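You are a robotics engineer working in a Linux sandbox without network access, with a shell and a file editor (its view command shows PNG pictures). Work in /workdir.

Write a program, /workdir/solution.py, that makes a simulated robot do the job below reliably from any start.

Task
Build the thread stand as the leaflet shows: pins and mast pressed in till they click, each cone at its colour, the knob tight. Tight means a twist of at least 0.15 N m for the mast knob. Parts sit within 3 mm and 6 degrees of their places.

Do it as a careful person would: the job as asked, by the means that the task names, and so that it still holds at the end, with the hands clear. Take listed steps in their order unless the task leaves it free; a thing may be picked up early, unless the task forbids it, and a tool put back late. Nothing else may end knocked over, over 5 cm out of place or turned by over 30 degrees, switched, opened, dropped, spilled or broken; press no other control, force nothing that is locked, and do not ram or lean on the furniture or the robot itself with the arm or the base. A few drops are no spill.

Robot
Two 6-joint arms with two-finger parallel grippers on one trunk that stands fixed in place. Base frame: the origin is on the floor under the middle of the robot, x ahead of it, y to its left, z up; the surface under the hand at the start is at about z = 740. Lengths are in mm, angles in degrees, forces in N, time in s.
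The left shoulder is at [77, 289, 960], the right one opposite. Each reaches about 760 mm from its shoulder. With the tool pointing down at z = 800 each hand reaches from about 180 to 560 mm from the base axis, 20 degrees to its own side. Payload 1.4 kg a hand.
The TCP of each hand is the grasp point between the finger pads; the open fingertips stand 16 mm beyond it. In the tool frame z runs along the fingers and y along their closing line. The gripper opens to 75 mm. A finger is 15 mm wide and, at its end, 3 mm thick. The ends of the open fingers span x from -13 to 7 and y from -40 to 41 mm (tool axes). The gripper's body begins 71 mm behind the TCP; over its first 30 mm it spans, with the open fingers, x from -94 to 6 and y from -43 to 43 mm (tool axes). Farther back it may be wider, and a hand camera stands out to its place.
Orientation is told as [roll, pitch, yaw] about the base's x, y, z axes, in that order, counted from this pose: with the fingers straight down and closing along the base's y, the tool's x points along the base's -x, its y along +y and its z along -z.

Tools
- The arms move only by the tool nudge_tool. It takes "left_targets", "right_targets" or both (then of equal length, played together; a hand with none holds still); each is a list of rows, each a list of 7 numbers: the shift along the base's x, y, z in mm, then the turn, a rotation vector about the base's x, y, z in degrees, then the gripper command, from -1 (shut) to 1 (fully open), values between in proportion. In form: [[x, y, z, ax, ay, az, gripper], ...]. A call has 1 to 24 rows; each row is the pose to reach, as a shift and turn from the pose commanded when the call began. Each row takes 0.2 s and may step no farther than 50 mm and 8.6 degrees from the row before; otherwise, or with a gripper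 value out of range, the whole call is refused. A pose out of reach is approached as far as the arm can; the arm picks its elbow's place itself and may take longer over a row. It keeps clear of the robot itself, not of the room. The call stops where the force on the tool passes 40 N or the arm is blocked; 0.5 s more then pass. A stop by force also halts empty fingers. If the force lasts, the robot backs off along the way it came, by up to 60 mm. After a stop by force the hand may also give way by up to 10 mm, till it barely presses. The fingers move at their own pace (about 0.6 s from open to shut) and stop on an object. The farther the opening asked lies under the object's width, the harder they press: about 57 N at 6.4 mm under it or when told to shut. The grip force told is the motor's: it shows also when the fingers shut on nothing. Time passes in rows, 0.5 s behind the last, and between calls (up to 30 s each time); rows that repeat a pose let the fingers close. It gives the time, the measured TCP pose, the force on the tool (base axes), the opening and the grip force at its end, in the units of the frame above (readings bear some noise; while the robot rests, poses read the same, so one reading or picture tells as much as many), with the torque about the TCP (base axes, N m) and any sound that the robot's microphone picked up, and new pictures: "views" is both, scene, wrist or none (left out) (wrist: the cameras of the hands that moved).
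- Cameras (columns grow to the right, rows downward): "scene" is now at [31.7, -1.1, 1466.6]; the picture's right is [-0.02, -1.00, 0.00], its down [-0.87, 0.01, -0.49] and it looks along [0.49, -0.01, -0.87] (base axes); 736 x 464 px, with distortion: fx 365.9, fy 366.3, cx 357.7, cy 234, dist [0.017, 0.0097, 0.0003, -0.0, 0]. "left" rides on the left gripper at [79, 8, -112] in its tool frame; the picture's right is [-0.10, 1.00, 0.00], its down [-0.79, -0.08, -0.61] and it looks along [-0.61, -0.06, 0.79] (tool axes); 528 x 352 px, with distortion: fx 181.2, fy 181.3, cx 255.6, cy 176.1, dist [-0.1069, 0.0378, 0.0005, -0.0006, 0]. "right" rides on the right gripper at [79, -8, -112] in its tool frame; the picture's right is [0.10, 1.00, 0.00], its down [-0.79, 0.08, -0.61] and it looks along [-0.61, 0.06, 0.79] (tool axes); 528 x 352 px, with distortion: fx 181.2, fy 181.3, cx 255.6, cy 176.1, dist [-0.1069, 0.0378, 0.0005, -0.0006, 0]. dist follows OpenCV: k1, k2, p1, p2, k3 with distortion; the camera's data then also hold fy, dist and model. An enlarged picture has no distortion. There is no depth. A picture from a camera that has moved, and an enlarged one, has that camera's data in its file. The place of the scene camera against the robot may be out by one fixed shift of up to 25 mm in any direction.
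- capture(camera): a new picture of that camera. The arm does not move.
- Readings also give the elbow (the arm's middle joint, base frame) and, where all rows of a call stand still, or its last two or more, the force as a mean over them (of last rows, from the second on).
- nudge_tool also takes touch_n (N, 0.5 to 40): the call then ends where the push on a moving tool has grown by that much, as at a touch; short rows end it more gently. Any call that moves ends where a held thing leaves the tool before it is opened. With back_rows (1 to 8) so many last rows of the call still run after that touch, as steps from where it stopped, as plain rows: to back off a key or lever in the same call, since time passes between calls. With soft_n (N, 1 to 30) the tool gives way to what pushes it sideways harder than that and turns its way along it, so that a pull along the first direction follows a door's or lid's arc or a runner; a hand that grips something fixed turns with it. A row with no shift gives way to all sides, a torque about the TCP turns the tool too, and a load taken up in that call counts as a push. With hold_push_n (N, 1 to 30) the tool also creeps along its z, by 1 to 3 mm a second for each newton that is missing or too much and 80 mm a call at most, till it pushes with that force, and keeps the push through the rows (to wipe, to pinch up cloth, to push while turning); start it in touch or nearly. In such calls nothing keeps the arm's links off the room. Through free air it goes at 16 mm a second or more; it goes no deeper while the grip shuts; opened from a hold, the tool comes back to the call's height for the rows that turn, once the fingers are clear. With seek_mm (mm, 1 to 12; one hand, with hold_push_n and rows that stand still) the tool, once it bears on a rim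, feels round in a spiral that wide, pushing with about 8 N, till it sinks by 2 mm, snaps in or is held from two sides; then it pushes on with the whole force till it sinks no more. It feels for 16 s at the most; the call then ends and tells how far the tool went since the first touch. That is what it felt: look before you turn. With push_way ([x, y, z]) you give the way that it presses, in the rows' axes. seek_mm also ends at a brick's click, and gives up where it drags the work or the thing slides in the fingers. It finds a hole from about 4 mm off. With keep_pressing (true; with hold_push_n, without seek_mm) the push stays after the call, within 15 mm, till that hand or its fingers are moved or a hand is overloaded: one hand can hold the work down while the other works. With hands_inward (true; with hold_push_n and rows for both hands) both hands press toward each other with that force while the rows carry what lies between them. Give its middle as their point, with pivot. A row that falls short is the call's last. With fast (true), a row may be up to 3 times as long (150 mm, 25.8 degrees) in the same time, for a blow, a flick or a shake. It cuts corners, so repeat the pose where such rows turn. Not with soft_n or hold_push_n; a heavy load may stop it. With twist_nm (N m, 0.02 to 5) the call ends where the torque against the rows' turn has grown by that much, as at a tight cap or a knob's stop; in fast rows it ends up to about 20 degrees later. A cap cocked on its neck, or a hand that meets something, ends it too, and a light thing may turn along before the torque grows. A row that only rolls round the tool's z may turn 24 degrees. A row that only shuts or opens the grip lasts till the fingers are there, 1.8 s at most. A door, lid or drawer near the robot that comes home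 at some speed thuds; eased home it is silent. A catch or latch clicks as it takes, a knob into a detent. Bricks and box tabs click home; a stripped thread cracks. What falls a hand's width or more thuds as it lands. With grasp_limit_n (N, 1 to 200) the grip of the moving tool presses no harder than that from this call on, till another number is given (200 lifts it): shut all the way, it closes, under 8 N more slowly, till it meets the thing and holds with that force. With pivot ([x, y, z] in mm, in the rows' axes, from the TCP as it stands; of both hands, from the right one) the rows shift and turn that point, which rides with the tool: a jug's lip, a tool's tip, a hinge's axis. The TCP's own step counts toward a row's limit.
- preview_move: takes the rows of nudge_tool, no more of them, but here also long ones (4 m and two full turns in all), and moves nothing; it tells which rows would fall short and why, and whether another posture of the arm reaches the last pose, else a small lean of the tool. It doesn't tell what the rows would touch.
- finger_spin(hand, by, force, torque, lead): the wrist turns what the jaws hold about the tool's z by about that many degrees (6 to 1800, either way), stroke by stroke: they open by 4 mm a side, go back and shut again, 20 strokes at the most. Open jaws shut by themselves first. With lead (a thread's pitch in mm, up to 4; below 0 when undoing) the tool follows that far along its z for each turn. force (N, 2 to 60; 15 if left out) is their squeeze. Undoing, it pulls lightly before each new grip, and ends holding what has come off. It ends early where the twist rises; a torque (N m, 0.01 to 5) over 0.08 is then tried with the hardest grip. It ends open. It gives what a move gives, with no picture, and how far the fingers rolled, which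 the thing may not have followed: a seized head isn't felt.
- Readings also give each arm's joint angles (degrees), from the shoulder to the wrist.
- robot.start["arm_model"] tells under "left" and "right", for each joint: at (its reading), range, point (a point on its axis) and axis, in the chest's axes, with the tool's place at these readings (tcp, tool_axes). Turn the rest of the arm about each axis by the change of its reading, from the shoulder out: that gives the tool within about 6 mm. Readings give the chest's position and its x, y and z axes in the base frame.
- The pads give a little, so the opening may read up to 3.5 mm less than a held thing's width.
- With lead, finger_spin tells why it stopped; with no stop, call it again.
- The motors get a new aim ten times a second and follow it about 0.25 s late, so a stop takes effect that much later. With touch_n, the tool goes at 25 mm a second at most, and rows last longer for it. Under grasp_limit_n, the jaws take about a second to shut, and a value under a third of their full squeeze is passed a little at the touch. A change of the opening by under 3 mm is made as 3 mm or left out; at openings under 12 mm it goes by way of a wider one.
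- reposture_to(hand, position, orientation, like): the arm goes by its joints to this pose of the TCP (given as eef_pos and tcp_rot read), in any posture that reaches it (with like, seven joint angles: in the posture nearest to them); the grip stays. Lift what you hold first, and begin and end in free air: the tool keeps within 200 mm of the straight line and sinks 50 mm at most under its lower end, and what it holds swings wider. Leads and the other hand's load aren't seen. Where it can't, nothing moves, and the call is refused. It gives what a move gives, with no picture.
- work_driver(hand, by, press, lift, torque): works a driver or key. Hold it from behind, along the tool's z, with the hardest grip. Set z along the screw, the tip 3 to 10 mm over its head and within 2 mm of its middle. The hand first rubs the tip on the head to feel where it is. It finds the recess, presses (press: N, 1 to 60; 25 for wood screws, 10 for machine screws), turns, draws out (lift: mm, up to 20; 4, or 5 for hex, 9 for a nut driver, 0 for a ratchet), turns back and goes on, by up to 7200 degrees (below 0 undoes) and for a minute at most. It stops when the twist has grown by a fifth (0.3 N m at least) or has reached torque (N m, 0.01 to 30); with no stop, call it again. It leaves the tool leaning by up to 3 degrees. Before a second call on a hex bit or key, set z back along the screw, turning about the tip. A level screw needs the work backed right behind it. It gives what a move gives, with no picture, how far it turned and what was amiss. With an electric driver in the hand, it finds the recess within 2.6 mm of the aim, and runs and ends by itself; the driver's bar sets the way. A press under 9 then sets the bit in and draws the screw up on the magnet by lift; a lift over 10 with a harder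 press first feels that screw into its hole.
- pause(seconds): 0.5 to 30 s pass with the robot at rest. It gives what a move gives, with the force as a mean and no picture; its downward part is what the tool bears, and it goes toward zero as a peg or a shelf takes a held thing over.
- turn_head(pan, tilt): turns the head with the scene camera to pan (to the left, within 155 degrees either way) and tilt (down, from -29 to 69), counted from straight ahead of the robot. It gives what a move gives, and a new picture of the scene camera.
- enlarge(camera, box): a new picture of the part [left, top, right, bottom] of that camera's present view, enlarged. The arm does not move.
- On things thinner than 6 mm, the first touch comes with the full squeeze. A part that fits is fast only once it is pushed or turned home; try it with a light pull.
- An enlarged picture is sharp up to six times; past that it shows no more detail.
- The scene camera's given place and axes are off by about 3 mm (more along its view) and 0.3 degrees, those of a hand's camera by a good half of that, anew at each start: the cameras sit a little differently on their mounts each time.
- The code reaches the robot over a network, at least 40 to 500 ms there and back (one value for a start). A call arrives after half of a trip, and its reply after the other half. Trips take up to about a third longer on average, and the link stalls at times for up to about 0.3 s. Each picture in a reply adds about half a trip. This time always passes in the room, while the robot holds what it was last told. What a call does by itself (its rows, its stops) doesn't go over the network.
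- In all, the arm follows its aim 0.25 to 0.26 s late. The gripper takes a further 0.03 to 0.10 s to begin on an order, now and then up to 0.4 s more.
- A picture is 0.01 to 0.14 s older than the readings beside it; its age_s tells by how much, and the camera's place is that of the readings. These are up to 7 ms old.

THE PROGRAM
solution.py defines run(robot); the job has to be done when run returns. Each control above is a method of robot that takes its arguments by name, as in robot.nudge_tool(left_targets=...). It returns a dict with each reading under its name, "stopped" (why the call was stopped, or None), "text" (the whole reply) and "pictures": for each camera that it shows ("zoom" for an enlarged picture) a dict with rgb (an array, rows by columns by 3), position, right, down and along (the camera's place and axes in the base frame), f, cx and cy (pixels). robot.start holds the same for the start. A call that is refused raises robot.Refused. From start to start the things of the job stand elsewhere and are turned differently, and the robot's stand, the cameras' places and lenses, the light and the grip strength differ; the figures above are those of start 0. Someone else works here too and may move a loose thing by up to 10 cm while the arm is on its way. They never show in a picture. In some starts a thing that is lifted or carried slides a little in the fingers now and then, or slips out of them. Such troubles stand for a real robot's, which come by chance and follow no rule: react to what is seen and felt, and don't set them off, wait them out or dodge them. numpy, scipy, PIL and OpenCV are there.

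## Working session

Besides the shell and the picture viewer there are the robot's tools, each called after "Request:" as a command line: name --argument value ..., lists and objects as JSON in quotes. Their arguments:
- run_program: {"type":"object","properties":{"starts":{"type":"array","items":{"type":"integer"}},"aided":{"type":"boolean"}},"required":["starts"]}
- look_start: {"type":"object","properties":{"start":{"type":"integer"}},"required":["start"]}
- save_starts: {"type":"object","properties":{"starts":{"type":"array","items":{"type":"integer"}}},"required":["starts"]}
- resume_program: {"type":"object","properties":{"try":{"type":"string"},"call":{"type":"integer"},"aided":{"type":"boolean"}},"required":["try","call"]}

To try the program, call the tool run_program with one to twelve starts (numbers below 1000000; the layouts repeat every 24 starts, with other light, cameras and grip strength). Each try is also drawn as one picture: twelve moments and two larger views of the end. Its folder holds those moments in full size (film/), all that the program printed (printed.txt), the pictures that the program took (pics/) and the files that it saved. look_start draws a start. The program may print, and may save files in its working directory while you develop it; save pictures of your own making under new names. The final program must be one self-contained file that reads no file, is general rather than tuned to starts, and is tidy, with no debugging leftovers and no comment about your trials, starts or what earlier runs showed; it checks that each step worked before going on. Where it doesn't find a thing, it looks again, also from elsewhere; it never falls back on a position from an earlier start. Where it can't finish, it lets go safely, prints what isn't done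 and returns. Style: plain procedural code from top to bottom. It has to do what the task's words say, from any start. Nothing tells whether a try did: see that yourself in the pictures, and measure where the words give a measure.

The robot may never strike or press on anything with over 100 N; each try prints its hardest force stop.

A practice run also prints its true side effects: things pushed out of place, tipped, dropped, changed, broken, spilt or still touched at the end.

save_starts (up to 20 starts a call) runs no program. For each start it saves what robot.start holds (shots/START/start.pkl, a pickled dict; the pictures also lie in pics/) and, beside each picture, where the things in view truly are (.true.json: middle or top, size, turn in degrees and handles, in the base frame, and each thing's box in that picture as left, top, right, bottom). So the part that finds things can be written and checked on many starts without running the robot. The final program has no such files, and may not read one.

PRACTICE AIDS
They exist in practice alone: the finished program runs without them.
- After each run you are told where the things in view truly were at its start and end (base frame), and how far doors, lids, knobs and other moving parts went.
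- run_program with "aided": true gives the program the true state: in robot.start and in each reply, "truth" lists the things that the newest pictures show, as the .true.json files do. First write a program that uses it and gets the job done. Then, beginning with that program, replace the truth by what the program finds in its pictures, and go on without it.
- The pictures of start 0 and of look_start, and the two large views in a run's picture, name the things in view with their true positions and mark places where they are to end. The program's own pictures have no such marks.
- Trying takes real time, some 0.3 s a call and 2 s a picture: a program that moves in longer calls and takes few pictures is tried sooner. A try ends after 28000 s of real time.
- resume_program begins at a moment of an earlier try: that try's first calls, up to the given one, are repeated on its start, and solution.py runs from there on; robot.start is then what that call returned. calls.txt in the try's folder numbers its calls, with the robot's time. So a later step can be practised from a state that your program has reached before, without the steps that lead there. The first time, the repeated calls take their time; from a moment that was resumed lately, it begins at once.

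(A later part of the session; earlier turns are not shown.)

```bash
cd /workdir/dev; cat src/85_survey.py src/88_knob.py src/90_job.py
```

```text
# ---------------------------------------------------------------- keeping track of the parts

SURE = .68


def find(view, thing, first=False):
    """Searches a view for a thing; steel parts are likelier to stand than to lie."""
    kind = thing['kind']
    lift = PEDESTAL if kind in ('disc', 'bar') and not thing['handled'] else 0.
    score = search(view, thing, (STANDING,), lift) if kind in STEEL else 0.
    if score < SURE and not (first and kind in STEEL):
        standing = thing['pose']
        lying = search(view, thing, RESTS[kind][kind in STEEL:], lift)
        thing['pose'], score = (thing['pose'], lying) if lying >= score else (standing, score)
    note('found', thing, view, score)  #DEV
    return score


def inspect(thing):
    """Checks a thing's pose in a close-up of the head camera, and makes it exact.

    A part that was felt to go home counts as there unless it shows elsewhere.
    """
    view = close_up('scene', hull_of(thing), 40)
    steady = thing['kind'] in STEEL and is_upright(thing)
    before = thing['pose']  #DEV
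    score, share = score_fit(view, thing, np.ones(6) if steady else resting_spread(thing, 2.), 3.5)
    note('say', 'inspect', tint_of(thing), score, share, difference(thing['pose'], before), thing['home'])  #DEV
    note('view', 'inspect', view, [thing])  #DEV
    if thing['home']:
        score = max(score, share + .15, .6)
    if score < SURE:
        pose, again = thing['pose'], find(view, thing)
        if again < score + .1:
            thing['pose'] = pose
        else:
            score, thing['home'] = again, thing['home'] and length(thing['pose'][0] - pose[0]) < 6
    thing.update(exact=True, score=score, seen=None)
    if score < .5:
        thing['pose'] = None


def survey(kind):
    """Brings the poses of all loose things up to date, and those of one kind of part exactly."""
    for hand in HANDS:
        park(hand)
    view = close_up('scene', [on_base(x, y, -20)[0] for x in (-300, 230) for y in (-480, 480)], 0)
    balance(view)
    loose = [thing for thing in S['fixed'] + S['parts'] if thing['kind'] in RESTS and not thing['done']]
    for thing in loose:
        if thing['kind'] == kind and thing['pose'] is not None and not thing['exact']:
            inspect(thing)
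        if thing['pose'] is not None and thing['seen'] and (evidence(view, thing) or 0) < .7 * thing['seen'] - .05:
            note('say', 'lost', tint_of(thing), thing['seen'], evidence(view, thing))  #DEV
            thing['pose'] = None
    for thing in loose:
        if thing['pose'] is None:
            score = find(enlarged('scene') if thing['kind'] == 'leaflet' else view, thing, thing['kind'] != kind)
            thing.update(score=score, exact=False)
            if thing['kind'] == kind and thing['pose'] is not None:
                inspect(thing)
    for thing in loose:
        thing['seen'] = thing['pose'] and evidence(view, thing)
    note('view', 'survey', view, loose)  #DEV


def lookout(hand, spot):
    """A pose from which a hand's camera sees a spot well clear of the fingers."""
    eye, axes = S[hand]['mount']
    ray = unit(axes @ [0, -.5, 1])
    poses = []
    for tilt, height in itertools.product(range(-15, 41, 5), (990, 1030, 1070)):
        turned = leaning(heading(spot - shoulder(hand)), tilt)
        sight = turned @ ray
        poses.append((spot + sight * (height - spot[2]) / sight[2] - turned @ eye, turned))
    return within_reach(hand, max(poses, key=lambda pose: min(reach_margin(hand, pose), 25) + 30 * -(pose[1] @ ray)[2]))


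def hunt(thing):
    """Looks for a thing with the hand cameras, first where something like it was seen or where it left the hand."""
    spots = [on_base(x, y, MAT - DECK)[0] for y in (-130, -390, 130, 390) for x in (110, -50, -200)]
    if thing['last_seen'] is not None:
        spots.sort(key=lambda spot: length(spot - thing['last_seen']))
    if thing['pose'] is not None:
        spots.insert(0, middle_of(thing))
    for spot in spots:
        hand = min(HANDS, key=lambda side: length(spot - shoulder(side)))
        park(other(hand))
        travel(hand, lookout(hand, spot))
        locate(hand)
        if find(close_up(hand, spot, 110), thing) > .52:
            view = close_up(hand, hull_of(thing), 40)
            found = find(view, thing) > .6
            note('view', 'hunt', view, [thing])  #DEV
            if found:
                thing.update(score=1., exact=True, seen=None)
                return
    thing['pose'] = None


# ---------------------------------------------------------------- the guide bar and the knob

KNOB_SEAT, KNOB_THREAD, KNOB_WIDTH = 156.3, 5.5, 25.
KNOB_CLEAR = 45.  # the opening at which the fingers pass round the knob
TIGHT = .3  # N m, twice what is asked


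def part(kind):
    return next(thing for thing in S['parts'] if thing['kind'] == kind)


def bar_seat():
    return on_base(0, 0, KNOB_SEAT - height_of('bar'))


def bar_turn():
    """How far the head camera sees the guide bar turned from its place, as the play on the mast allows."""
    bar, (place, axes) = part('bar'), bar_seat()
    view = close_up('scene', hull_of(bar), 30)
    starts = [(place, about_z(yaw) @ axes) for yaw in range(-12, 13, 2)]
    share = refit(bar, [view], (), starts, np.zeros((1, 3)), (1, 1, .2, .3, .3, 1.5))
    yaw = wrapped(heading(bar['pose'][1][:, 0]) - heading(axes[:, 0]), 180)
    note('say', 'bar turn', yaw, share, bar['pose'][0] - place)  #DEV
    note('view', 'bar', view, [bar])  #DEV
    if share < FAIR:
        raise Trouble('the guide bar is not in its place')
    return yaw


def straighten_bar(limit):
    """If the guide bar is turned by more than a limit, pushes its nearer end in line."""
    yaw = bar_turn()
    if abs(yaw) < limit:
        return
    spot, ahead = on_base(-9, 110 * np.sign(yaw), KNOB_SEAT - 5)[0], S['base'][1][:, 0]
    ways = []
    for hand, swerve, tilt in itertools.product(HANDS, range(-40, 41, 10), (30, 40, 50)):
        axes = leaning(heading(ahead) + swerve, tilt)
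        poses = [(spot - axes @ [-9, 0, 16] - back * ahead + up * UP, axes) for back, up in ((30, 35), (30, 0), (0, 0))]
        ways.append((min(reach_margin(hand, stacked(poses)).min(), 25) - abs(swerve) / 4 - tilt / 5, hand, poses))
    _, hand, (above, behind, pushed) = max(ways, key=lambda way: way[0])
    S[hand]['grip'] = grip_for(2)
    travel(hand, above)
    locate(hand)
    settle(hand, behind, 1.5)
    locate(hand)
    move(hand, pushed, shift=3., rest=2)
    note('state', hand, 'pushed the bar', pushed)  #DEV
    move(hand, behind, above, shift=10.)
    park(hand)
    bar_turn()  #DEV


def longest_stroke():
    """The hand that can best turn the seated knob, and the tool's poses along a clockwise stroke.

    A tilted hand has the lowest corner of its pads at the foot of the knob's rim, so that they bear on all of it.
    """
    turns = np.array([about_z(yaw) for yaw in range(360, -360, -6)])
    seats = (np.tile(on_base(0, 0, KNOB_SEAT)[0], (len(turns), 1)), turns)
    best = (-np.inf, None, None)
    for hand, tilt in itertools.product(HANDS, range(0, 46, 5)):
        axes = leaning(0, tilt)
        poses = compose(seats, ([-7 * np.cos(np.radians(2 * tilt)), 0, 6.5] - axes @ [5, 0, 16], axes))
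        free = np.minimum(reach_margin(hand, poses), reach_margin(hand, raised(poses, 30))) > 10
        if free.any():
            points, radii = arm_points(hand, (poses[0][free], poses[1][free]), np.full(free.sum(), KNOB_CLEAR))
            free[free] = gaps(points, radii, S['fixed'], 20.) > 15
        first, last = max(np.flatnonzero(np.diff(np.r_[0, free, 0])).reshape(-1, 2), key=np.ptp, default=(0, 0))
        spare = max(0, last - first - 26) // 2
        first, last = first + spare, last - spare
        if 6 * (last - first) - tilt > best[0] and last - first > 4:
            best = (6 * (last - first) - tilt, hand, [(poses[0][k], poses[1][k]) for k in range(first, last)])
    if best[1] is None:
        raise Trouble('no hand can turn the knob')
    return best[1:]


def nearest_of(hand, stroke):
    return int(np.argmin([length(difference(tool(hand), pose)[3:]) for pose in stroke]))


def go_over_knob(hand, stroke, height):
    """Brings the open hand over the knob, and learns its errors at both ends of a stroke."""
    S[hand]['grip'] = grip_for(KNOB_CLEAR)
    for end in (stroke[-1], stroke[0]):
        travel(hand, raised(end, height + 28))
        locate(hand)


def leave_knob(hand):
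    set_opening(hand, KNOB_CLEAR, grasp_limit_n=200)
    lift(hand, 30, 10.)
    park(hand)


def grip_knob(hand, stroke, force):
    """Goes back over the knob to the start of a stroke and shuts the fingers; returns whether they hold the knob."""
    for _ in range(2):
        set_opening(hand, KNOB_CLEAR)
        move(hand, *[raised(pose, 18) for pose in stroke[nearest_of(hand, stroke)::-1]], shift=12., rest=2)
        locate(hand)
        settle(hand, raised(stroke[0], 15), 2.)
        left, touched = lower(hand, stroke[0])
        if left < 5:
            settle(hand, raised(stroke[0], left + 1.5) if touched else stroke[0], 1.2)
            set_opening(hand, 0, grasp_limit_n=force)
            note('state', hand, 'shut', stroke[0])  #DEV
            if abs(opening(hand) - KNOB_WIDTH) < 4:
                return True
    return False


def twist(hand):
    return S['reading'][hand + '_ft_torque'][2]


def tighten(hand, stroke, friction):
    """Grips the knob anew and turns it on in small steps; returns whether it came tight within that stroke."""
    for pose in rows_to(stroke[0], stroke[-1], angle=3.1) if grip_knob(hand, stroke, 45) else ():
        drive(hand, [joints_for(hand, pose)[0]])
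        note('state', hand, f'tighten {friction}', pose)  #DEV
        if twist(hand) - friction > TIGHT or abs(opening(hand) - KNOB_WIDTH) > 4:
            return abs(opening(hand) - KNOB_WIDTH) <= 4
    return False


def screw(height):
    """Screws the knob down from a height, stroke by stroke; returns whether it came tight in two grips running.

    The poses of a stroke lie 6 degrees apart, and the thread's pitch is 1 mm.
    """
    hand, seated = longest_stroke()
    go_over_knob(hand, seated, height)
    frictions, tight = [], False
    for _ in range(int(60 * (height + 2) / (len(seated) - 1)) + 4):
        stroke = [raised(pose, max(height, 0) - k / 40) for k, pose in enumerate(seated)]
        if not grip_knob(hand, stroke, 30):
            break
        stopped = move(hand, *stroke[1:], twist_nm=.2)
        height -= nearest_of(hand, stroke) / 60
        note('state', hand, f'stroke {height:.1f}', stroke[nearest_of(hand, stroke)])  #DEV
        friction = max(np.median(frictions or [.1]), 0)
        if stopped or height < -1.2 or (height < 1 and twist(hand) - friction > .15):
            tight = tighten(hand, stroke[:6], friction) and tighten(hand, stroke[:5], friction)
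        elif height > 1:
            frictions.append(twist(hand))
        if tight:
            break
    leave_knob(hand)
    return tight


def slacken():
    """Undoes the seated knob by part of a turn, which frees the guide bar."""
    hand, seated = longest_stroke()
    stroke = seated[:13][::-1]
    go_over_knob(hand, stroke, 0.)
    if grip_knob(hand, stroke, 60):
        move(hand, *stroke[1:])
        note('state', hand, 'slackened', stroke[-1])  #DEV
    leave_knob(hand)


def knob_height():
    """How far above its seat the head camera sees the knob; None if it is not on the mast."""
    knob, view = part('knob'), close_up('scene', on_base(0, 0, KNOB_SEAT + 12)[0], 50)
    best = (.5, None)
    for height in (0, 2, 4, 6):
        knob['pose'] = on_base(0, 0, KNOB_SEAT + height)
        score, _ = score_fit(view, knob, (.3, 1, 2, .3, .3, .1), 2.5)
        if score > best[0]:
            best = (score, knob['pose'][0][2] - DECK - KNOB_SEAT)
    note('say', 'knob height', *best)  #DEV
    knob['pose'] = None if best[1] is None else on_base(0, 0, KNOB_SEAT + best[1])
    return best[1]


# ---------------------------------------------------------------- the job

def is_known(thing):
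    return thing['pose'] is not None and (thing['score'] > SURE or thing['home'])


def is_astray(thing):
    """Whether a thing is not seen since it left the hand, or is seen just where the hand's camera has missed it."""
    if not is_known(thing):
        return thing['handled']
    return thing['missed_at'] is not None and length(middle_of(thing) - thing['missed_at']) < 12


def is_at(thing, goal):
    """Whether a thing is at a goal: pins and mast count only once they have clicked."""
    if not is_known(thing) or not is_upright(thing) or (thing['kind'] in STEEL and not thing['home']):
        return False
    miss = thing['pose'][0] - goal[0]
    return length(miss[:2]) < (3.5 if thing['kind'] in ('bar', 'knob') else 8) and abs(miss[2]) < 7


def choose(parts, goals):
    """The cheapest next move; strays on the base go first, and goals that are listed first are preferred."""
    strays = [thing for thing in parts if ground(middle_of(thing)) == DECK]
    best, limit = None, np.inf
    for group in (strays, parts):
        for rank, (colour, goal) in enumerate(goals):
            for thing in sorted(group, key=lambda thing: not is_upright(thing)):
                if thing.get('colour') == colour and (colour or rank == 0 or best is None):
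                    step = plan(thing, goal, limit - 1.5 * rank)
                    if step is not None:
                        best, limit = step, step['cost'] + 1.5 * rank
        if best is not None:
            break
    return best


def assemble(kind, goals):
    """Brings parts of a kind to their goals, each of which is a colour (or None) and a pose."""
    for _ in range(5 * len(goals) + 8):
        survey(kind)
        parts = [thing for thing in S['parts'] if thing['kind'] == kind]
        for thing, (colour, goal) in itertools.product(parts, goals):
            if not thing['done'] and thing.get('colour') == colour and is_at(thing, goal):
                note('say', 'DONE', tint_of(thing), thing['pose'][0] - goal[0])  #DEV
                thing.update(done=True, pose=goal)
                goals = [entry for entry in goals if entry[1] is not goal]
        if not goals:
            return
        parts = [thing for thing in parts if not thing['done']]
        astray = [thing for thing in parts if is_astray(thing) and not thing['hunts']]
        step = None if astray else choose([thing for thing in parts if is_known(thing)], goals)
        if step is None:
            thing = min(astray or parts, key=lambda thing: (is_known(thing), thing['hunts']))
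            thing['hunts'] += 1
            if thing['hunts'] > 2:
                raise Trouble(f'a {kind} is out of reach' if is_known(thing) else f'a {kind} is not to be found')
            note('say', 'HUNT', tint_of(thing))  #DEV
            hunt(thing)
            continue
        note('plan', step)  #DEV
        try:
            take(step)
            put(step)
        except (Trouble, S['robot'].Refused) as trouble:
            note('say', 'TROUBLE', trouble)  #DEV
            recover(step)
        step['thing'].update(exact=False, seen=None, hunts=0)
    raise Trouble(f'a {kind} is not in its place')


def begin(robot):
    S.clear()
    S.update(robot=robot, reading=robot.start, fixed=[], parts=[], grey={}, heard='')
    S['robot'] = Spy(robot)  #DEV
    start_arms()
    body = [dict(kind='chest', pose=((shoulder('left') + shoulder('right')) / 2 - [32, 0, 180], EYE3))]
    body += [dict(kind='shoulder', pose=(shoulder(hand) - 100 * UP, EYE3)) for hand in HANDS]
    S['fixed'] += body
    for hand in HANDS:
        place, axes = tool(hand)
        move(hand, (np.r_[place[0] - 20, place[1], 1005], axes))
        park(hand)
    find_base()
    S['fixed'] += [dict(kind=kind) for kind in FIXTURES]
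    S['parts'] = [dict(kind='cone', colour=colour) for colour in COLOURS]
    S['parts'] += [dict(kind=kind) for kind in ['knob', 'bar'] + ['disc'] * 4 + ['mast'] + ['pin'] * 4 + ['holder'] * 4]
    for thing in S['fixed'][-3:] + S['parts']:
        thing.update(pose=None, exact=False, seen=None, score=0., last_seen=None, missed_at=None,
                     handled=False, home=False, done=False, failures=[], hunts=0)
    survey(None)
    S['fixed'] += [dict(kind='pedestal', pose=raised(thing['pose'], -PEDESTAL))
                   for thing in S['parts'] if thing['kind'] == 'disc' and thing['pose'] is not None]
    for hand in HANDS:
        calibrate(hand)
    for piece in body:
        piece['pose'] = shifted(piece['pose'], np.mean([S[hand]['errors'][6:9] for hand in HANDS], 0))


def fasten_knob():
    """Sets the knob on the mast and screws it tight over a guide bar that is in line."""
    height = None
    for _ in range(5):
        if height is None:
            part('knob')['done'] = False
            assemble('knob', [(None, on_base(0, 0, KNOB_SEAT + KNOB_THREAD))])
            height = KNOB_THREAD
        straighten_bar(2.5)
        tight = screw(height)
        height = knob_height()
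        if height is not None and height < 2:
            if abs(bar_turn()) > 4.5:
                slacken()
            elif tight:
                return
    raise Trouble('the knob does not come tight over a straight guide bar')


def check_cones():
    """Looks once more at the cones, which cover the other parts."""
    for thing in S['parts']:
        if thing['kind'] == 'cone':
            goal = thing['pose']
            inspect(thing)
            if not is_at(thing, goal):
                raise Trouble(f'the {thing["colour"]} cone is no longer in its place')


def run(robot):
    left = ['pins', 'felt discs', 'holders', 'cones', 'mast', 'guide bar', 'knob', 'last check']
    try:
        begin(robot)
        holes = [on_base(0, y) for y in PIN_HOLES]
        felt = height_of('disc')
        for kind, goals in (('pin', [(None, raised(hole, -SOCKET)) for hole in holes]),
                            ('disc', [(None, hole) for hole in holes[::-1]]),
                            ('holder', [(None, raised(hole, felt)) for hole in holes]),
                            ('cone', [(colour, raised(hole, felt)) for colour, hole in zip(S['labels'], holes)][::-1]),
                            ('mast', [(None, on_base(0, 0, -SOCKET))]),
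                            ('bar', [(None, bar_seat())])):
            assemble(kind, goals)
            left.pop(0)
        fasten_knob()
        left.pop(0)
        check_cones()
        print('The thread stand is built.')
    except (Trouble, robot.Refused) as trouble:
        for hand in HANDS:
            if S[hand]['holds'] is not None:
                let_go(hand)
        print(f'Stopped: {trouble}. Not done: {", ".join(left)}.')
        note('say', 'STOPPED', trouble, left)  #DEV
```

```bash
cd /workdir/dev; cat src/60_parts.py
```

```text
# ---------------------------------------------------------------- finding the parts

# Hue, saturation and brightness, each from .. to, where the mat counts as a grey of .25.
TINTS = {
    'yellow': ((38, 62, .68, 1, .15, 9), (42, 62, .45, 1, .15, 9)), 'green': ((90, 150, .24, 1, .1, 9),),
    'red': ((-18, 13, .4, 1, .12, 9),), 'blue': ((200, 240, .24, 1, .12, 9),),
    'knob': ((12, 33, .66, 1, .22, 9), (8, 24, .8, 1, .1, 9), (12, 38, .66, 1, .6, 9),
             (12, 33, .6, 1, .6, 9), (12, 29, .5, 1, .4, 9)),
    'bar': ((138, 195, .11, .5, .1, 9),), 'disc': ((-40, 320, 0, .17, .37, .72),),
    'holder': ((-40, 320, 0, .27, .31, 9),), 'pin': ((-40, 320, 0, .62, .08, .75),),
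    'mast': ((-40, 320, 0, .62, .08, .75),), 'rack': ((26, 46, .3, .75, .16, 9),),
    'block': ((26, 46, .3, .75, .16, 9),), 'leaflet': ((-40, 320, 0, .22, .42, 9),),
}

# The ways in which a thing can rest, as turns from upright.
STANDING, HEADSTAND = (0, 0, 0), (180, 0, 0)
RESTS = {
    'pin': (STANDING, (0, 90, 0)), 'disc': (STANDING,), 'holder': (STANDING, (0, 98.2, 0), HEADSTAND),
    'cone': (STANDING, (0, 95.3, 0)), 'mast': (STANDING, (0, 90, 0), (69.28, 69.28, 69.28)), 'bar': (STANDING,),
    'knob': (STANDING, (0, 90, 0), HEADSTAND), 'rack': (STANDING,), 'block': (STANDING,),
    'leaflet': ((0, 30, 0),),
}
STEEL = ('pin', 'mast')
FIXTURES = ('leaflet', 'rack', 'block')
PEDESTAL, SOCKET = 8., 12.
FAIR = .42  # the least share of a thing's outline that lies on edges where it truly is


def tint_of(thing):
    return thing.get('colour', thing['kind'])


def on_mat(points, margin=0.):
    x, y, _ = np.moveaxis((points - S['base'][0]) @ S['base'][1], -1, 0)
    return (np.abs(x + 70.15) < 174.15 - margin) & (np.abs(y) < 374 - margin)


def ground(points, width=0.):
    """The height of what a thing of that half width would rest on at points: the base, the mat or the table."""
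    x, y, _ = np.moveaxis((points - S['base'][0]) @ S['base'][1], -1, 0)
    on_deck = (np.abs(x + 9.5) < 45.5) & (np.abs(y) < 158)
    return np.where(on_deck, DECK, np.where(on_mat(points, -width), MAT, TABLE))


def fixture(kind):
    return next(thing for thing in S['fixed'] if thing['kind'] == kind)


def resting_pose(kind, axes, spot):
    """The pose of a thing with its middle over a spot and its lowest point as high as that."""
    middle = axes[:, 2] * height_of(kind) / 2
    return spot - [middle[0], middle[1], (hull_points(kind) @ axes[2]).min()], axes


def is_upright(thing):
    return thing['pose'][1][2, 2] > .9


def sample(image, view, points):
    pixels = project(view, points).astype(np.float32).reshape(-1, points.shape[-2], 2)
    values = [cv2.remap(image, pixels[k:k + 30000], None, cv2.INTER_LINEAR) for k in range(0, len(pixels), 30000)]
    return np.concatenate(values).reshape(points.shape[:-1] + image.shape[2:])


def balance(view):
    """Takes the mat's colour as this camera's grey."""
    spots = np.array([on_base(x, y, MAT - DECK)[0] for x in range(-230, 100, 15) for y in range(-360, 361, 15)])
    spots = spots[in_view(view, spots)]
    spots = spots[~hidden(view, spots)]
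    if len(spots) > 60:
        S['grey'][view['camera']] = np.median(sample(view['image'], view, spots), 0)


def tint_map(view, tint):
    if 'hsv' not in view:
        view['even'] = (view['image'] * .25 / S['grey'][view['camera']]).astype(np.float32)
        view['hsv'] = cv2.cvtColor(view['even'], cv2.COLOR_RGB2HSV)
        view['hsv'][..., 0] = (view['hsv'][..., 0] + 40) % 360 - 40
    masks = [cv2.inRange(view['hsv'], np.float32(limits[::2]), np.float32(limits[1::2])) for limits in TINTS[tint]]
    return (np.max(masks, 0) > 0).astype(np.float32)


def silhouette(thing, eye, count):
    """Points round a thing as it shows from a place, the way out of it at each, and which lie on a cone's card."""
    points = hull_of(thing)
    sight = unit(middle_of(thing) - eye)
    local = (points - eye) @ swing(-UP, sight)
    flat = -1000 * local[:, :2] / local[:, 2:]
    ring = cv2.convexHull(flat.astype(np.float32), returnPoints=False).ravel()
    ring = np.r_[ring, ring[0]]
    way = np.r_[0, np.cumsum(np.linalg.norm(np.diff(flat[ring], axis=0), axis=1))]
    at = np.interp((np.arange(count) + .5) / count * way[-1], way, np.arange(len(ring)))
    start, end = points[ring[at.astype(int)]], points[ring[at.astype(int) + 1]]
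    rim = start + (at % 1)[:, None] * (end - start)
    out = np.cross(end - start, sight)
    out *= (np.sign(((rim - middle_of(thing)) * out).sum(1)) / np.linalg.norm(out, axis=1))[:, None]
    heights = (rim - thing['pose'][0]) @ thing['pose'][1][:, 2]
    return rim, out, (thing['kind'] == 'cone') & ((heights < 3) | (heights > 76.5))


def likeness(view, tinted, kind, rim, out, card, step):
    """How well each point of a silhouette fits: the thing's tint inside, and something else outside."""
    inner, outer = sample(tinted, view, rim - 1.3 * step * out), sample(tinted, view, rim + step * out)
    change = sample(view['even'], view, rim - step * out) - sample(view['even'], view, rim + step * out)
    edge = np.minimum(np.linalg.norm(change, axis=-1) / .12, 1)
    if kind in STEEL:
        return inner * edge
    return np.where(card, edge * (1 - outer) * inner.mean(-1, keepdims=True) ** .5,
                    inner * (.2 + .5 * edge + .3 * (1 - outer)))


def ends_agree(view, thing):
    """Whether the end that a cone or the knob shows looks as it should: that tells which way it stands."""
    eye = (view['pose'][0] - thing['pose'][0]) @ thing['pose'][1]
    top, height = eye[2] > 0, height_of(thing['kind'])

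    def ring(image, z, radius):
        return sample(image, view, placed(ring_edge(z * UP, radius, 12), thing['pose'])[:, :3]).mean()

    if thing['kind'] not in ('cone', 'knob') or abs(unit(eye)[2]) < .25:
        return 1.
    if thing['kind'] == 'knob':
        return float(top == (ring(view['image'], height * top, 1) > .75 * ring(view['image'], height * top, 5.5)))
    tinted = tint_map(view, tint_of(thing))
    shares = (ring(tinted, 75.5, 14), 1 - ring(tinted, height, 3)) if top else (1 - ring(tinted, 0, 18), 1 - ring(tinted, 0, 7))
    return float(np.minimum(1.6 * np.array(shares), 1).mean())


def evidence(view, thing):
    """How well a view bears a thing's pose out, from 0 to 1; None where too little of it shows."""
    rim, out, card = silhouette(thing, view['pose'][0], 60)
    keep = in_view(view, rim, 3)
    keep[keep] = ~hidden(view, rim[keep] - 1.5 * out[keep], [thing])
    if keep.sum() < 16:
        return None
    step = max(1.2, 1.3 * length(middle_of(thing) - view['pose'][0]) / view['f'])
    tinted = tint_map(view, tint_of(thing))
    return float(likeness(view, tinted, thing['kind'], rim[keep], out[keep], card[keep], step).mean())


def fit_thing(thing, views, spread, reach, frame=None, plays=()):
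    """Fits a thing's pose to views; plays are the covariances of the cameras' places, if these are not exact.

    The spread is that of its place and turn, in the room's axes or in a frame; reach is that of the search in mm.
    Returns the pose and the share of its outline that lies on edges.
    """
    kind, pose = thing['kind'], thing['pose']
    (middle, axes), axis = frame or (middle_of(thing), EYE3), pose[1][:, 2]
    scale = min(length(middle_of(thing) - view['pose'][0]) / view['f'] for view in views)

    def outcome(x):
        angles = axes @ x[3:6]
        turned = turn(angles - (angles @ axis) * axis * is_round(kind))
        return middle + axes @ x[:3] + turned @ (pose[0] - middle), turned @ pose[1]

    def scenes(x):
        shifts = np.r_[x[6:], 0, 0, 0].reshape(-1, 3)
        return [(view, placed(edges, outcome(x)), shifted(view['pose'], shift))
                for view, edges, shift in zip(views, models, shifts)]

    prior = block_diag(np.diag(np.square(spread)), *plays)
    x, share = None, 0.
    for reaches in (np.geomspace(max(reach / scale, 2.5), 2.5, 5), (2.5, 1.5)):
        now = thing if x is None else dict(thing, pose=outcome(x))
        models = [outline(now, view['pose'][0], max(1.5, 2 * scale, size_of(kind) / 20)) for view in views]
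        models = [edges[visible(view, placed(edges, now['pose']), [thing])] for view, edges in zip(views, models)]
        x, _, share, _ = fit_edges(scenes, prior, reaches, x)
    return outcome(x), share


def contrasts(view, points, across):
    """How plainly a view shows an edge at points, from 0 to 1; middling where it does not show them."""
    inner, outer = sample(view['image'], view, points - across), sample(view['image'], view, points + across)
    contrast = np.linalg.norm(inner - outer, axis=-1) / (.04 + .1 * np.linalg.norm(inner + outer, axis=-1))
    shown = in_view(view, points) & (sample(view['blocked'], view, points) == 0)
    return np.where(shown, np.minimum(contrast, 1), .4)


def edge_scores(view, thing, slides):
    """How well a thing's outline lies on edges of a view, for each of many shifts."""
    edges = placed(outline(thing, view['pose'][0], max(2.5, size_of(thing['kind']) / 15)), thing['pose'])
    across = edge_normals(view, edges)[1] @ view['pose'][1][:, :2].T
    return contrasts(view, edges[:, :3] + slides[:, None], across).mean(1)


def foot_score(view, thing):
    """How plainly a view shows a pin or the mast to end at its foot and not above it, from 0 to 1."""
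    rim, out, _ = silhouette(thing, view['pose'][0], 240)
    axis = thing['pose'][1][:, 2]
    foot = out @ axis < .75 * (out @ axis).min()
    if not in_view(view, rim[foot]).all() or thing['pose'][0][2] < ground(thing['pose'][0]):
        return 0.
    if hidden(view, rim[foot], [thing]).mean() > .5:
        return .85
    heights = np.r_[0, np.arange(5, 18, 1.5)]
    steps = np.median(contrasts(view, rim[foot] + heights[:, None, None] * axis, out[foot]), 1)
    return min(2.5 * steps[0], 1.) * min(1.5 - steps[1:].max(), 1.)


def refit(thing, views, plays, starts, slides, spread, frame=None):
    """Fits a thing that may be well off its pose, from the best of some starts with all of the slides.

    Takes the fit on as its pose if enough of its outline lies on edges of the first view; returns that share.
    A pin or mast in a hand, whose frame is then given, has to show its foot, as its long sides fit anywhere.
    """
    before, hull = thing['pose'], hull_of(thing)

    def drawback(poses):
        moved = hull_points(thing['kind'])[::3] @ poses[1].T + poses[0][..., None, :] - hull[::3]
        moved = np.linalg.norm(moved, axis=-1).mean(-1)
        return .1 * np.tanh(moved / 5) + .003 * moved

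    def credit(pose):
        return foot_score(views[0], dict(thing, pose=pose)) if frame and thing['kind'] in STEEL else 1.

    trials = []
    for start in starts:
        scores = sum(weight * edge_scores(view, dict(thing, pose=start), slides) for view, weight in zip(views, (.75, .25)))
        scores = scores * credit(start) - drawback(shifted(start, slides))
        for _ in slides[:3]:
            best = slides[scores.argmax()]
            trials.append((scores.max(), shifted(start, best)))
            scores[np.linalg.norm(slides - best, axis=1) < 3.5] = -1
    fits = []
    for thing['pose'] in [before] + [pose for _, pose in sorted(trials, key=lambda trial: -trial[0])[:5]]:
        fits.append(fit_thing(thing, views, spread, 2.5, frame, plays))
    note('refit', fits, before, [credit(fit[0]) for fit in fits])  #DEV
    thing['pose'] = max(fits, key=lambda fit: fit[1] * credit(fit[0]) - drawback(fit[0]))[0]
    share = fit_thing(thing, views[:1], (.4, .4, .4, .2, .2, .2), 0, None, plays[:1])[1] * credit(thing['pose'])
    if share < FAIR:
        thing['pose'] = before
    return share


def resting_spread(thing, shift):
    turns = not (is_round(thing['kind']) and abs(thing['pose'][1][2, 2]) > .9)
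    return np.array([shift, shift, .2, .3, .3, 60 * shift / size_of(thing['kind']) if turns else .1])


def unexplained(view, thing):
    """Marks the pixels that show neither the leaflet nor one of the other parts."""
    mask = np.ones(view['rgb'].shape[:2], np.float32)
    for known in standing_things([thing]):
        if known['kind'] in (*HOLDS, 'leaflet') and in_view(view, hull_of(known), -200).all():
            cv2.fillConvexPoly(mask, cv2.convexHull(project(view, hull_of(known)).round().astype(np.int32)), 0)
    return mask


def resting_axes(kind, rest):
    if kind == 'leaflet':
        yaws = np.arange(-24, 25, 2.)
    elif kind in FIXTURES or (kind != 'bar' and rest in (STANDING, HEADSTAND)):
        yaws = [0.]
    else:
        yaws = np.arange(0, 180 if kind == 'bar' else 360, min(250 / size_of(kind), 15))
    return [S['base'][1] @ about_z(yaw) @ turn(rest) for yaw in yaws]


def sockets(kind):
    """Where the foot of a pin or of the mast can be while it stands: in its holder or in the base."""
    stand = fixture('rack' if kind == 'pin' else 'block')['pose']
    spots = [on_base(0, y, z)[0] for y in (PIN_HOLES if kind == 'pin' else (0,)) for z in (-SOCKET, 5 - SOCKET)]
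    if stand is not None:
        spots += [stand[0] + y * stand[1][:, 1] for y in (np.arange(-75, 76) if kind == 'pin' else (0,))]
    return np.array(spots)


def candidates(view, thing, rests, lift):
    """The likeliest poses of a thing in a view, best first and well apart."""
    kind, eye = thing['kind'], view['pose'][0]
    pace = 7. if kind == 'leaflet' else 2.5
    free = unexplained(view, thing)
    tinted = tint_map(view, tint_of(thing)) * free
    blur = 1.2 * pace * view['f'] / length(S['base'][0] - eye)
    near = cv2.GaussianBlur(tinted, (0, 0), blur) + .2 * cv2.GaussianBlur(1 - free, (0, 0), blur)
    if kind in STEEL:
        detail = np.abs(view['even'] - cv2.GaussianBlur(view['even'], (0, 0), blur)).sum(2)
        near *= cv2.GaussianBlur(detail, (0, 0), blur) > .03
    x, y = np.meshgrid(np.arange(-340, 300, pace), np.arange(-560, 560, pace))
    grid = np.stack([x.ravel(), y.ravel(), 0 * x.ravel()], 1) @ S['base'][1].T + S['base'][0]
    found = []
    for rest in rests:
        overhang = 0. if rest in (STANDING, HEADSTAND) else .8 * SHAPES[kind][0][3]
        grid[:, 2] = TABLE if kind == 'leaflet' else ground(grid, overhang) + lift * on_mat(grid)
        spots = grid[grid[:, 2] == MAT] if kind in ('rack', 'block') else grid
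        if kind in STEEL and rest == STANDING:
            spots = sockets(kind)
        else:
            middle = middle_of(dict(kind=kind, pose=resting_pose(kind, turn(rest), np.zeros(3))))
            spots = spots[sample(near, view, (spots + middle)[:, None])[:, 0] > .25]
        spots = spots[in_view(view, spots + [0, 0, 10])]
        cells = spots[:, 0] // 110 * 100 + spots[:, 1] // 110
        for cell in np.unique(cells):
            here = spots[cells == cell]
            for axes in resting_axes(kind, rest):
                rim, out, card = silhouette(dict(kind=kind, pose=resting_pose(kind, axes, here.mean(0))), eye, 36)
                rims = rim + (here - here.mean(0))[:, None]
                shown = sample(free, view, rims - pace * out)
                scores = (likeness(view, tinted, kind, rims, out, card, .8 * pace) * shown).sum(1) / (.7 * shown + .3).sum(1)
                for _ in range(3 if kind == 'pin' else 1):
                    best = scores.argmax()
                    found.append((scores[best], rest, resting_pose(kind, axes, here[best])))
                    scores[np.linalg.norm(here - here[best], axis=1) < 20] = 0
    chosen = []
    for score, rest, pose in sorted(found, key=lambda entry: -entry[0]):
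        if score > .3 and not any(rest == r and length(pose[0] - p[0]) < 15 for r, p in chosen):
            chosen.append((rest, pose))
    return [pose for _, pose in chosen[:6]]


def score_fit(view, thing, spread, reach):
    """Fits a thing to a view; returns how sure the find is, from 0 to about 1, and the share that lies on edges."""
    thing['pose'], share = fit_thing(thing, [view], spread, reach)
    seen = evidence(view, thing) or 0
    if seen and thing['kind'] not in STEEL:
        seen = max(seen, share - .25)
    return seen + .4 * (share - .8) - .4 * (1 - ends_agree(view, thing)), share


def search(view, thing, rests, lift):
    """Looks for a thing all over a view; returns how sure the find is.

    A part that fits badly as it would rest on a level may lean on the edge of something.
    """
    kind, best = thing['kind'], (0., None)
    for thing['pose'] in candidates(view, thing, rests, lift):
        fixed = kind in FIXTURES or (kind in STEEL and is_upright(thing))
        play = 8. if kind == 'leaflet' else .6 if kind in STEEL and fixed else 3.
        score, share = score_fit(view, thing, resting_spread(thing, play), 1.4 * play + 1)
        found = [(score, thing['pose'])]
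        if not fixed and .3 < score and share < .55:
            level = thing['pose']
            for step in ((0, 0, 0, 0, 0, 0), *(np.r_[0, 0, 4, way * np.cross(UP, level[1][:, 2])] for way in (-7, 7))):
                thing['pose'] = displaced(level, np.array(step, float))
                found.append((score_fit(view, thing, (3, 3, 3, 6, 6, 6), 6.)[0] - .08, thing['pose']))
        note('candidate', thing, found, share)  #DEV
        best = max([best] + [entry for entry in found if entry[0] > .5], key=lambda entry: entry[0])
    thing['pose'] = best[1]
    return best[0]
```

```bash
cd /workdir/dev; cat k7.py; grep -h "SAYS" ../runs/02[2-4]_*/log.txt | sed 's/^\[[^]]*\]//' | sed 's/[0-9.]\+/N/g' | sort | uniq -c | sort -rn | cut -c1-330 | head -30; grep -n "told_mount\|\['read'\]" *.py | cut -c1-120
```

```text
from off import *
import glob
A=[]
for run in sorted(glob.glob('/workdir/runs/02[34]_start*')):
    if run.endswith('24_start42'): continue
    T=[]
    with open(run+'/trace.pkl','rb') as f:
        while 1:
            try: T.append(pickle.load(f))
            except EOFError: break
    cum=np.zeros(3); cnt=0; hist=[]
    for (n,kw,r,c),(n2,kw2,r2,c2) in zip(T,T[1:]):
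        h='left' if 'left_targets' in kw else 'right'
        if kw.get('touch_n')==10:
            cnt+=1
            if not r['stopped']: cum=cum+difference(displaced(c[h][0],np.array(kw[h+'_targets'][-1][:6])),c2[h][0])[:3]
            hist.append(length(cum))
            if kw2.get('touch_n')!=10:
                A.append((max(hist),cnt,run[14:],n,cum,r[h+'_force'],hist,bool(r['stopped']))); cum=np.zeros(3); cnt=0; hist=[]
m=np.array([a[0] for a in A]); print(len(A),np.percentile(m,[50,75,90,95,98,99,100]))
for a in sorted(A,key=lambda a:-a[0])[:22]: print(a[2],a[3],'n',a[1],a[4],'F',a[5],np.round(a[6]).astype(int),'STOP'*a[7])
    399    SAYS nudge_tool None | hardest press of base, trunk or arm so far: N N | stops so far: N
    307    SAYS nudge_tool None | left hand out of reach, approached as far as the arm can: row N (row N: the arm would meet the robot's body; short by N mm and N degrees)
    287    SAYS nudge_tool None | stops so far: N, the hardest at N N
     81    SAYS nudge_tool None | heard: snap
     22    SAYS nudge_tool None | left hand out of reach, approached as far as the arm can: row N (row N: the arm can't take that pose from this posture; short by N mm and N degrees)
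     11    SAYS nudge_tool stopped in row N (right hand): the force on the tool changed by as much as was asked; the commanded pose now lies on the row's line, as far along as the tool got | 
     10    SAYS nudge_tool None | the right forearm leant on something, up to N N | hardest press of base, trunk or arm so far: N N | stops so far: N
      9    SAYS nudge_tool stopped in row N (right hand): the torque grew by the amount asked; the commanded pose is now the measured one | 
      7    SAYS nudge_tool None | the right forearm leant on something, up to N N
      6    SAYS nudge_tool stopped in row N (right hand): the arm was blocked; the commanded pose is now the measured one | stops so far: N, the hardest at N N
      4    SAYS nudge_tool stopped in row N (right hand): the arm was blocked (forearm on something outside); the commanded pose is now the measured one | the right forearm leant on something, up to N N | hardest press of base, trunk or arm so far: N N | stops so far: N
      4    SAYS nudge_tool stopped in row N (left hand): the force on the tool changed by as much as was asked; the commanded pose now lies on the row's line, as far along as the tool got | 
      4    SAYS nudge_tool stopped in row N (left hand): the force on the tool changed by as much as was asked (hand on the robot's body); the commanded pose now lies on the row's line, as far along as the tool got | 
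      3    SAYS nudge_tool stopped in row N (left hand): the torque grew by the amount asked; the commanded pose is now the measured one | 
      2    SAYS nudge_tool stopped in row N (right hand): the held thing left the tool; the commanded pose is now the measured one | 
      2    SAYS nudge_tool stopped in row N (right hand): the force on the tool changed by as much as was asked; the commanded pose now lies on the row's line, as far along as the tool got | hardest press of base, trunk or arm so far: N N | stops so far: N
      2    SAYS nudge_tool None | right hand out of reach, approached as far as the arm can: row N (row N: joint N at its end (N is at the shoulder); short by N mm and N degrees)
      1    SAYS nudge_tool stopped in row N (right hand): the torque grew by the amount asked; the commanded pose is now the measured one | hardest press of base, trunk or arm so far: N N | stops so far: N
      1    SAYS nudge_tool stopped in row N (right hand): the held thing left the tool; the commanded pose is now the measured one | heard: thud
      1    SAYS nudge_tool stopped in row N (right hand): the force on the tool passed its limit at N N (the readings are from after the stop); the commanded pose is now the measured one | stops so far: N, the hardest at N N
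      1    SAYS nudge_tool stopped in row N (left hand): the held thing left the tool; the commanded pose is now the measured one | heard: thud
      1    SAYS nudge_tool stopped in row N (left hand): the held thing left the tool; the commanded pose is now the measured one | hardest press of base, trunk or arm so far: N N | stops so far: N
      1    SAYS nudge_tool stopped in row N (left hand): the held thing left the tool; the commanded pose is now the measured one | 
      1    SAYS nudge_tool None | heard: snap | hardest press of base, trunk or arm so far: N N | stops so far: N
f4.py:4:    v,t=restore(f); h=v['camera']; d=difference(v['read'],reading(h)); R=reading(h)[1]
k3.py:4:    v,t=restore(f); h=v['camera']; print(f[-14:],difference(v['read'],reading(h)),'cmd',difference(S[h]['command
k4.py:4:    d=pickle.load(open(f,'rb')); S.clear(); S.update(d['S']); v=d['view']; h=v['camera']; x=difference(v['read']
k6.py:8:        if 'second' in d or f.endswith('take.pkl'): D[h].append((v['read'],reading(h),compose(v['pose'],inverse(
k8.py:7:        d=pickle.load(open(f,'rb')); S.clear(); S.update(d['S']); v=d['view']; h=v['camera']; x=difference(v['re
x5.py:4:        anchor(h); S[h].update(grip=1., told_mount=S[h]['mount'], errors=np.zeros(21), doubt=np.diag(ERROR_SPREA
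```

```bash
cd /workdir/dev; cat k9.py; cat mock.py; cat ed.py off.py
```

```text
import glob,re,numpy as np,sys
np.set_printoptions(precision=1,suppress=True,linewidth=200)
num=lambda s:np.array([float(x) for x in re.findall(r'-?\d+\.?\d*',s)])
A=[]
for f in sorted(glob.glob(sys.argv[1] if len(sys.argv)>1 else '/workdir/runs/02[34]_*/log.txt')):
    low=None; fin={}; rows=[]
    for l in open(f):
        if 'lowered' in l: low=(l.split()[3],num(l.split('miss')[1].split('F')[0]),num(l.split('F')[1].split('T')[0]))
        m=re.search(r'DONE (yellow|green|red|blue) (\[.*\])',l)
        if m: rows.append((m[1],low,num(m[2])))
        m=re.search(r'inspect (yellow|green|red|blue) \S+ \S+ (\[.*\])',l)
        if m: fin[m[1]]=num(m[2])[:2]
    for c,low,d in rows: A.append(np.r_[low[0]=='left',low[1],d[:2],fin[c],low[2][2]])
A=np.array(A); print(len(A))
foot=A[:,1:3]+np.radians(np.c_[-A[:,5],A[:,4]])*50
for s in (0,1):
    k=A[:,0]==s; print('left' if s else 'right',k.sum(),'foot miss',foot[k].mean(0),foot[k].std(0),'z',A[k,3].mean().round(1),A[k,3].std().round(1),'done',A[k,7:9].mean(0),A[k,7:9].std(0),'done-miss',(A[k,7:9]-foot[k]).mean(0),(A[k,7:9]-foot[k]).std(0),'final-done',(A[k,9:11]-A[k,7:9]).mean(0),(A[k,9:11]-A[k,7:9]).std(0))
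print('radius',np.percentile(np.hypot(A[:,7],A[:,8]),[10,25,50,75,90,100]))
print(np.c_[foot,A[:,3],A[:,7:11]][np.argsort(foot[:,0])][::3].T)
"""perfect-kinematics mock: exercises planning and motion code without pictures"""
import p1, off
from p1 import *
G=off.__dict__; YAW=[]; TW=[]
class Mock:
    Refused=Exception
    def __init__(s): s.cmd={h:reading(h) for h in HANDS}; s.r=dict(S['reading']); s.rows=0; s.calls=0; s.low=99
    def nudge_tool(s,views=None,**kw):
        h='left' if 'left_targets' in kw else 'right'; rows=np.array(kw[h+'_targets']); assert 1<=len(rows)<=24
        prev=s.cmd[h]
        for row in rows:
            p=displaced(s.cmd[h],row[:6]); d=difference(p,prev); assert length(d[:3])<=50 and length(d[3:])<=8.6,d; prev=p
            m=reach_margin(h,p)
            if m<-5 and m<s.low: s.low=m; print('    out of reach',h,p[0],m,joints_for(h,p))
        s.cmd[h]=p; R=p[1]@DOWN; s.rows+=len(rows); s.calls+=1
        s.r[h+'_eef_pos']=p[0]; s.r[h+'_tcp_rot']=np.degrees([np.arctan2(R[2,1],R[2,2]),-np.arcsin(R[2,0]),np.arctan2(R[1,0],R[0,0])])
        w=37.5*(rows[-1][6]+1); s.r[h+'_gripper_width']=w if w>0 else S['w']-1
        s.r.update(stopped=None,text='heard: snap' if S[h]['holds'] and S[h]['holds']['kind'] in STEEL and held_pose(h,p)[0][2]<759 else ''); return dict(s.r)
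def nt(what,*a):
    if what=='travel' and (a[3]<0 or V): print('    travel',*a)
    if what=='say' and a[0] in('TROUBLE','replan'): print('   ',*a)
    if what=='plan': S['w']=a[0]['width']; print('  ',tint_of(a[0]['thing']),desc(a[0]),end='\n' if V else '')
def sv(kind):
    for h in HANDS: park(h)
def hunt_(t): raise Trouble('hunt '+t['kind'])
G.update(find_mount=lambda *a:None,note=nt,locate=lambda h,l=False:dict(located=True),measure_held=lambda h,l=False:True,sight=lambda *a:None,bar_turn=lambda:YAW.pop() if YAW else 0,knob_height=lambda:0,twist=lambda h:(TW.append(1),.5*(len(TW)>40))[1],balance=lambda v:S['grey'].update(left=1,right=1),close_up=lambda *a:None,fit_thing=lambda t,*a:(t['pose'],1),evidence=lambda *a:1,survey=sv,hunt=hunt_,JOINT_PLAY=np.zeros(6))
V='v' in sys.argv
if __name__=='__main__':
  for n in [int(a) for a in sys.argv[1:] if a!='v']:
    world(n); S.update(grey={},heard=''); S['robot']=m=Mock(); print('==',n); t0=time.time()
    for t in S['parts']: t.update(score=1,view=None)
    for h in HANDS: park(h); calibrate(h)
    try:
        assemble('pin',[(None,on_base(0,y,-12)) for y in PIN_HOLES])
        assemble('disc',[(None,on_base(0,y,0)) for y in PIN_HOLES[::-1]])
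        assemble('holder',[(None,on_base(0,y,4.8)) for y in PIN_HOLES])
        assemble('cone',[(c,on_base(0,y,4.8)) for c,y in zip(S['labels'],PIN_HOLES)][::-1])
        assemble('mast',[(None,on_base(0,0,-12))]); assemble('bar',[(None,on_base(0,0,148.3))]); YAW[:]=[0,0,0,-5,-5,0,5]; TW.clear(); S['w']=25; fasten_knob()
    except Trouble as e: print('TROUBLE',e)
    print('\n  rows',m.rows,'calls',m.calls,'cpu',round(time.time()-t0))
def sub(p,*pairs):
    s=open('/workdir/dev/src/'+p).read()
    for a,b in pairs:
        assert s.count(a)==1,(p,a,s.count(a)); s=s.replace(a,b)
    open('/workdir/dev/src/'+p,'w').write(s)
def cut(p,name,new):
    import re
    s=open('/workdir/dev/src/'+p).read(); m=re.search(r'^def '+name+r'\(.*?(?=\n\n\n|\Z)',s,re.S|re.M); assert m,name
    open('/workdir/dev/src/'+p,'w').write((s[:m.start()]+new.strip('\n')+s[m.end():]).rstrip('\n')+'\n')
"""offline harness: from off import *"""
import sys,glob,pickle,os
sys.path.insert(0,'/workdir/dev')
from mont import mont
for f in ['/workdir/dev/src/10_head.py','/workdir/dev/src/05_dev.py']+sorted(glob.glob('/workdir/dev/src/[2-9]*.py')):
    exec(compile(open(f).read(),f,'exec'))
def log(*a): print(*a)
class Fake:
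    def __init__(s,start): s.start=start
def load_start(n):
    st=pickle.load(open(f'/workdir/shots/{n%24}/start.pkl','rb'))
    S.clear(); S.update(robot=Fake(st),reading=st,fixed=[],parts=[],head_error=np.zeros(6)); start_arms(); return st
def survey(n):
    load_start(n); d=pickle.load(open(f'/workdir/runs/006_start{n}/survey.pkl','rb'))
    b=[t for t in d['truth'] if t['name']=='thread guide bar'][0]['centre']; S['true_base']=(np.array([b[0]+170,b[1]-10,769.]),EYE3)
    S['head']=d['scene']; vs=[view_of(p,'scene') for p in d['tiles']+d['close']]
    whole=view_of(d['scene'],'scene')
    S['base']=spot_base(whole); fit_base([whole],(10,10,3,15,.1,.1),(7,5,4,3,2,2))
    for v in vs: v['pose']=displaced(camera_pose(v),S['head_error'])
    S['labels']=('yellow','green','red','blue')
    sh=fit_base(vs[:8],(5,5,1,8,.25,.25),(8,6,4,3,2,1.5),S['labels'])
    for v in vs+[whole]: v['pose']=displaced(camera_pose(v),S['head_error'])
    S['marks']=placed(base_edges(S['labels']),S['base'])
    S['fixed']=[dict(kind='mat',pose=on_base(-70,0,TABLE-DECK)),dict(kind='cleats',pose=on_base(-9.5,0,MAT-DECK)),dict(kind='base',pose=on_base(-9.5,0,MAT-DECK))]
    return d,vs,whole
def from_truth(p): return compose(compose(S['base'],inverse(S['true_base'])),(np.array(p,float),EYE3))
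def draw(view,*sets,box=None,k=1):
    im=np.ascontiguousarray(view['rgb'][:,:,::-1]); o=np.zeros(2)
    if box is not None:
        px=project(view,box); o=np.maximum(px.min(0)-12,0).astype(int); e=(px.max(0)+12).astype(int); im=im[o[1]:e[1],o[0]:e[0]]
        k=min(520/im.shape[0],600/im.shape[1])
    im=cv2.resize(im,None,fx=k,fy=k,interpolation=cv2.INTER_CUBIC)
    for i,e in enumerate(sets):
        for p in project(view,e[:,:3]): cv2.circle(im,tuple(np.round(np.clip((p-o+.5)*k-.5,-999,9999)).astype(int)),1,[(255,0,255),(0,255,0),(0,0,255)][i%3],-1)
    return im
def revive(v):
    v=dict(v); v['image']=cv2.GaussianBlur(v['rgb'].astype(np.float32)/255,(0,0),.6); return v
def over(n):
    load_start(n); d=pickle.load(open(f'/workdir/runs/011_start{n}/over.pkl','rb')); S.update(d['S']); S['grey']={}
    d['whole']=revive(d['whole']); d['over']=revive(d['over']); d['close']=[(t,revive(v)) for t,v in d['close']]; balance(d['over']); return d
```

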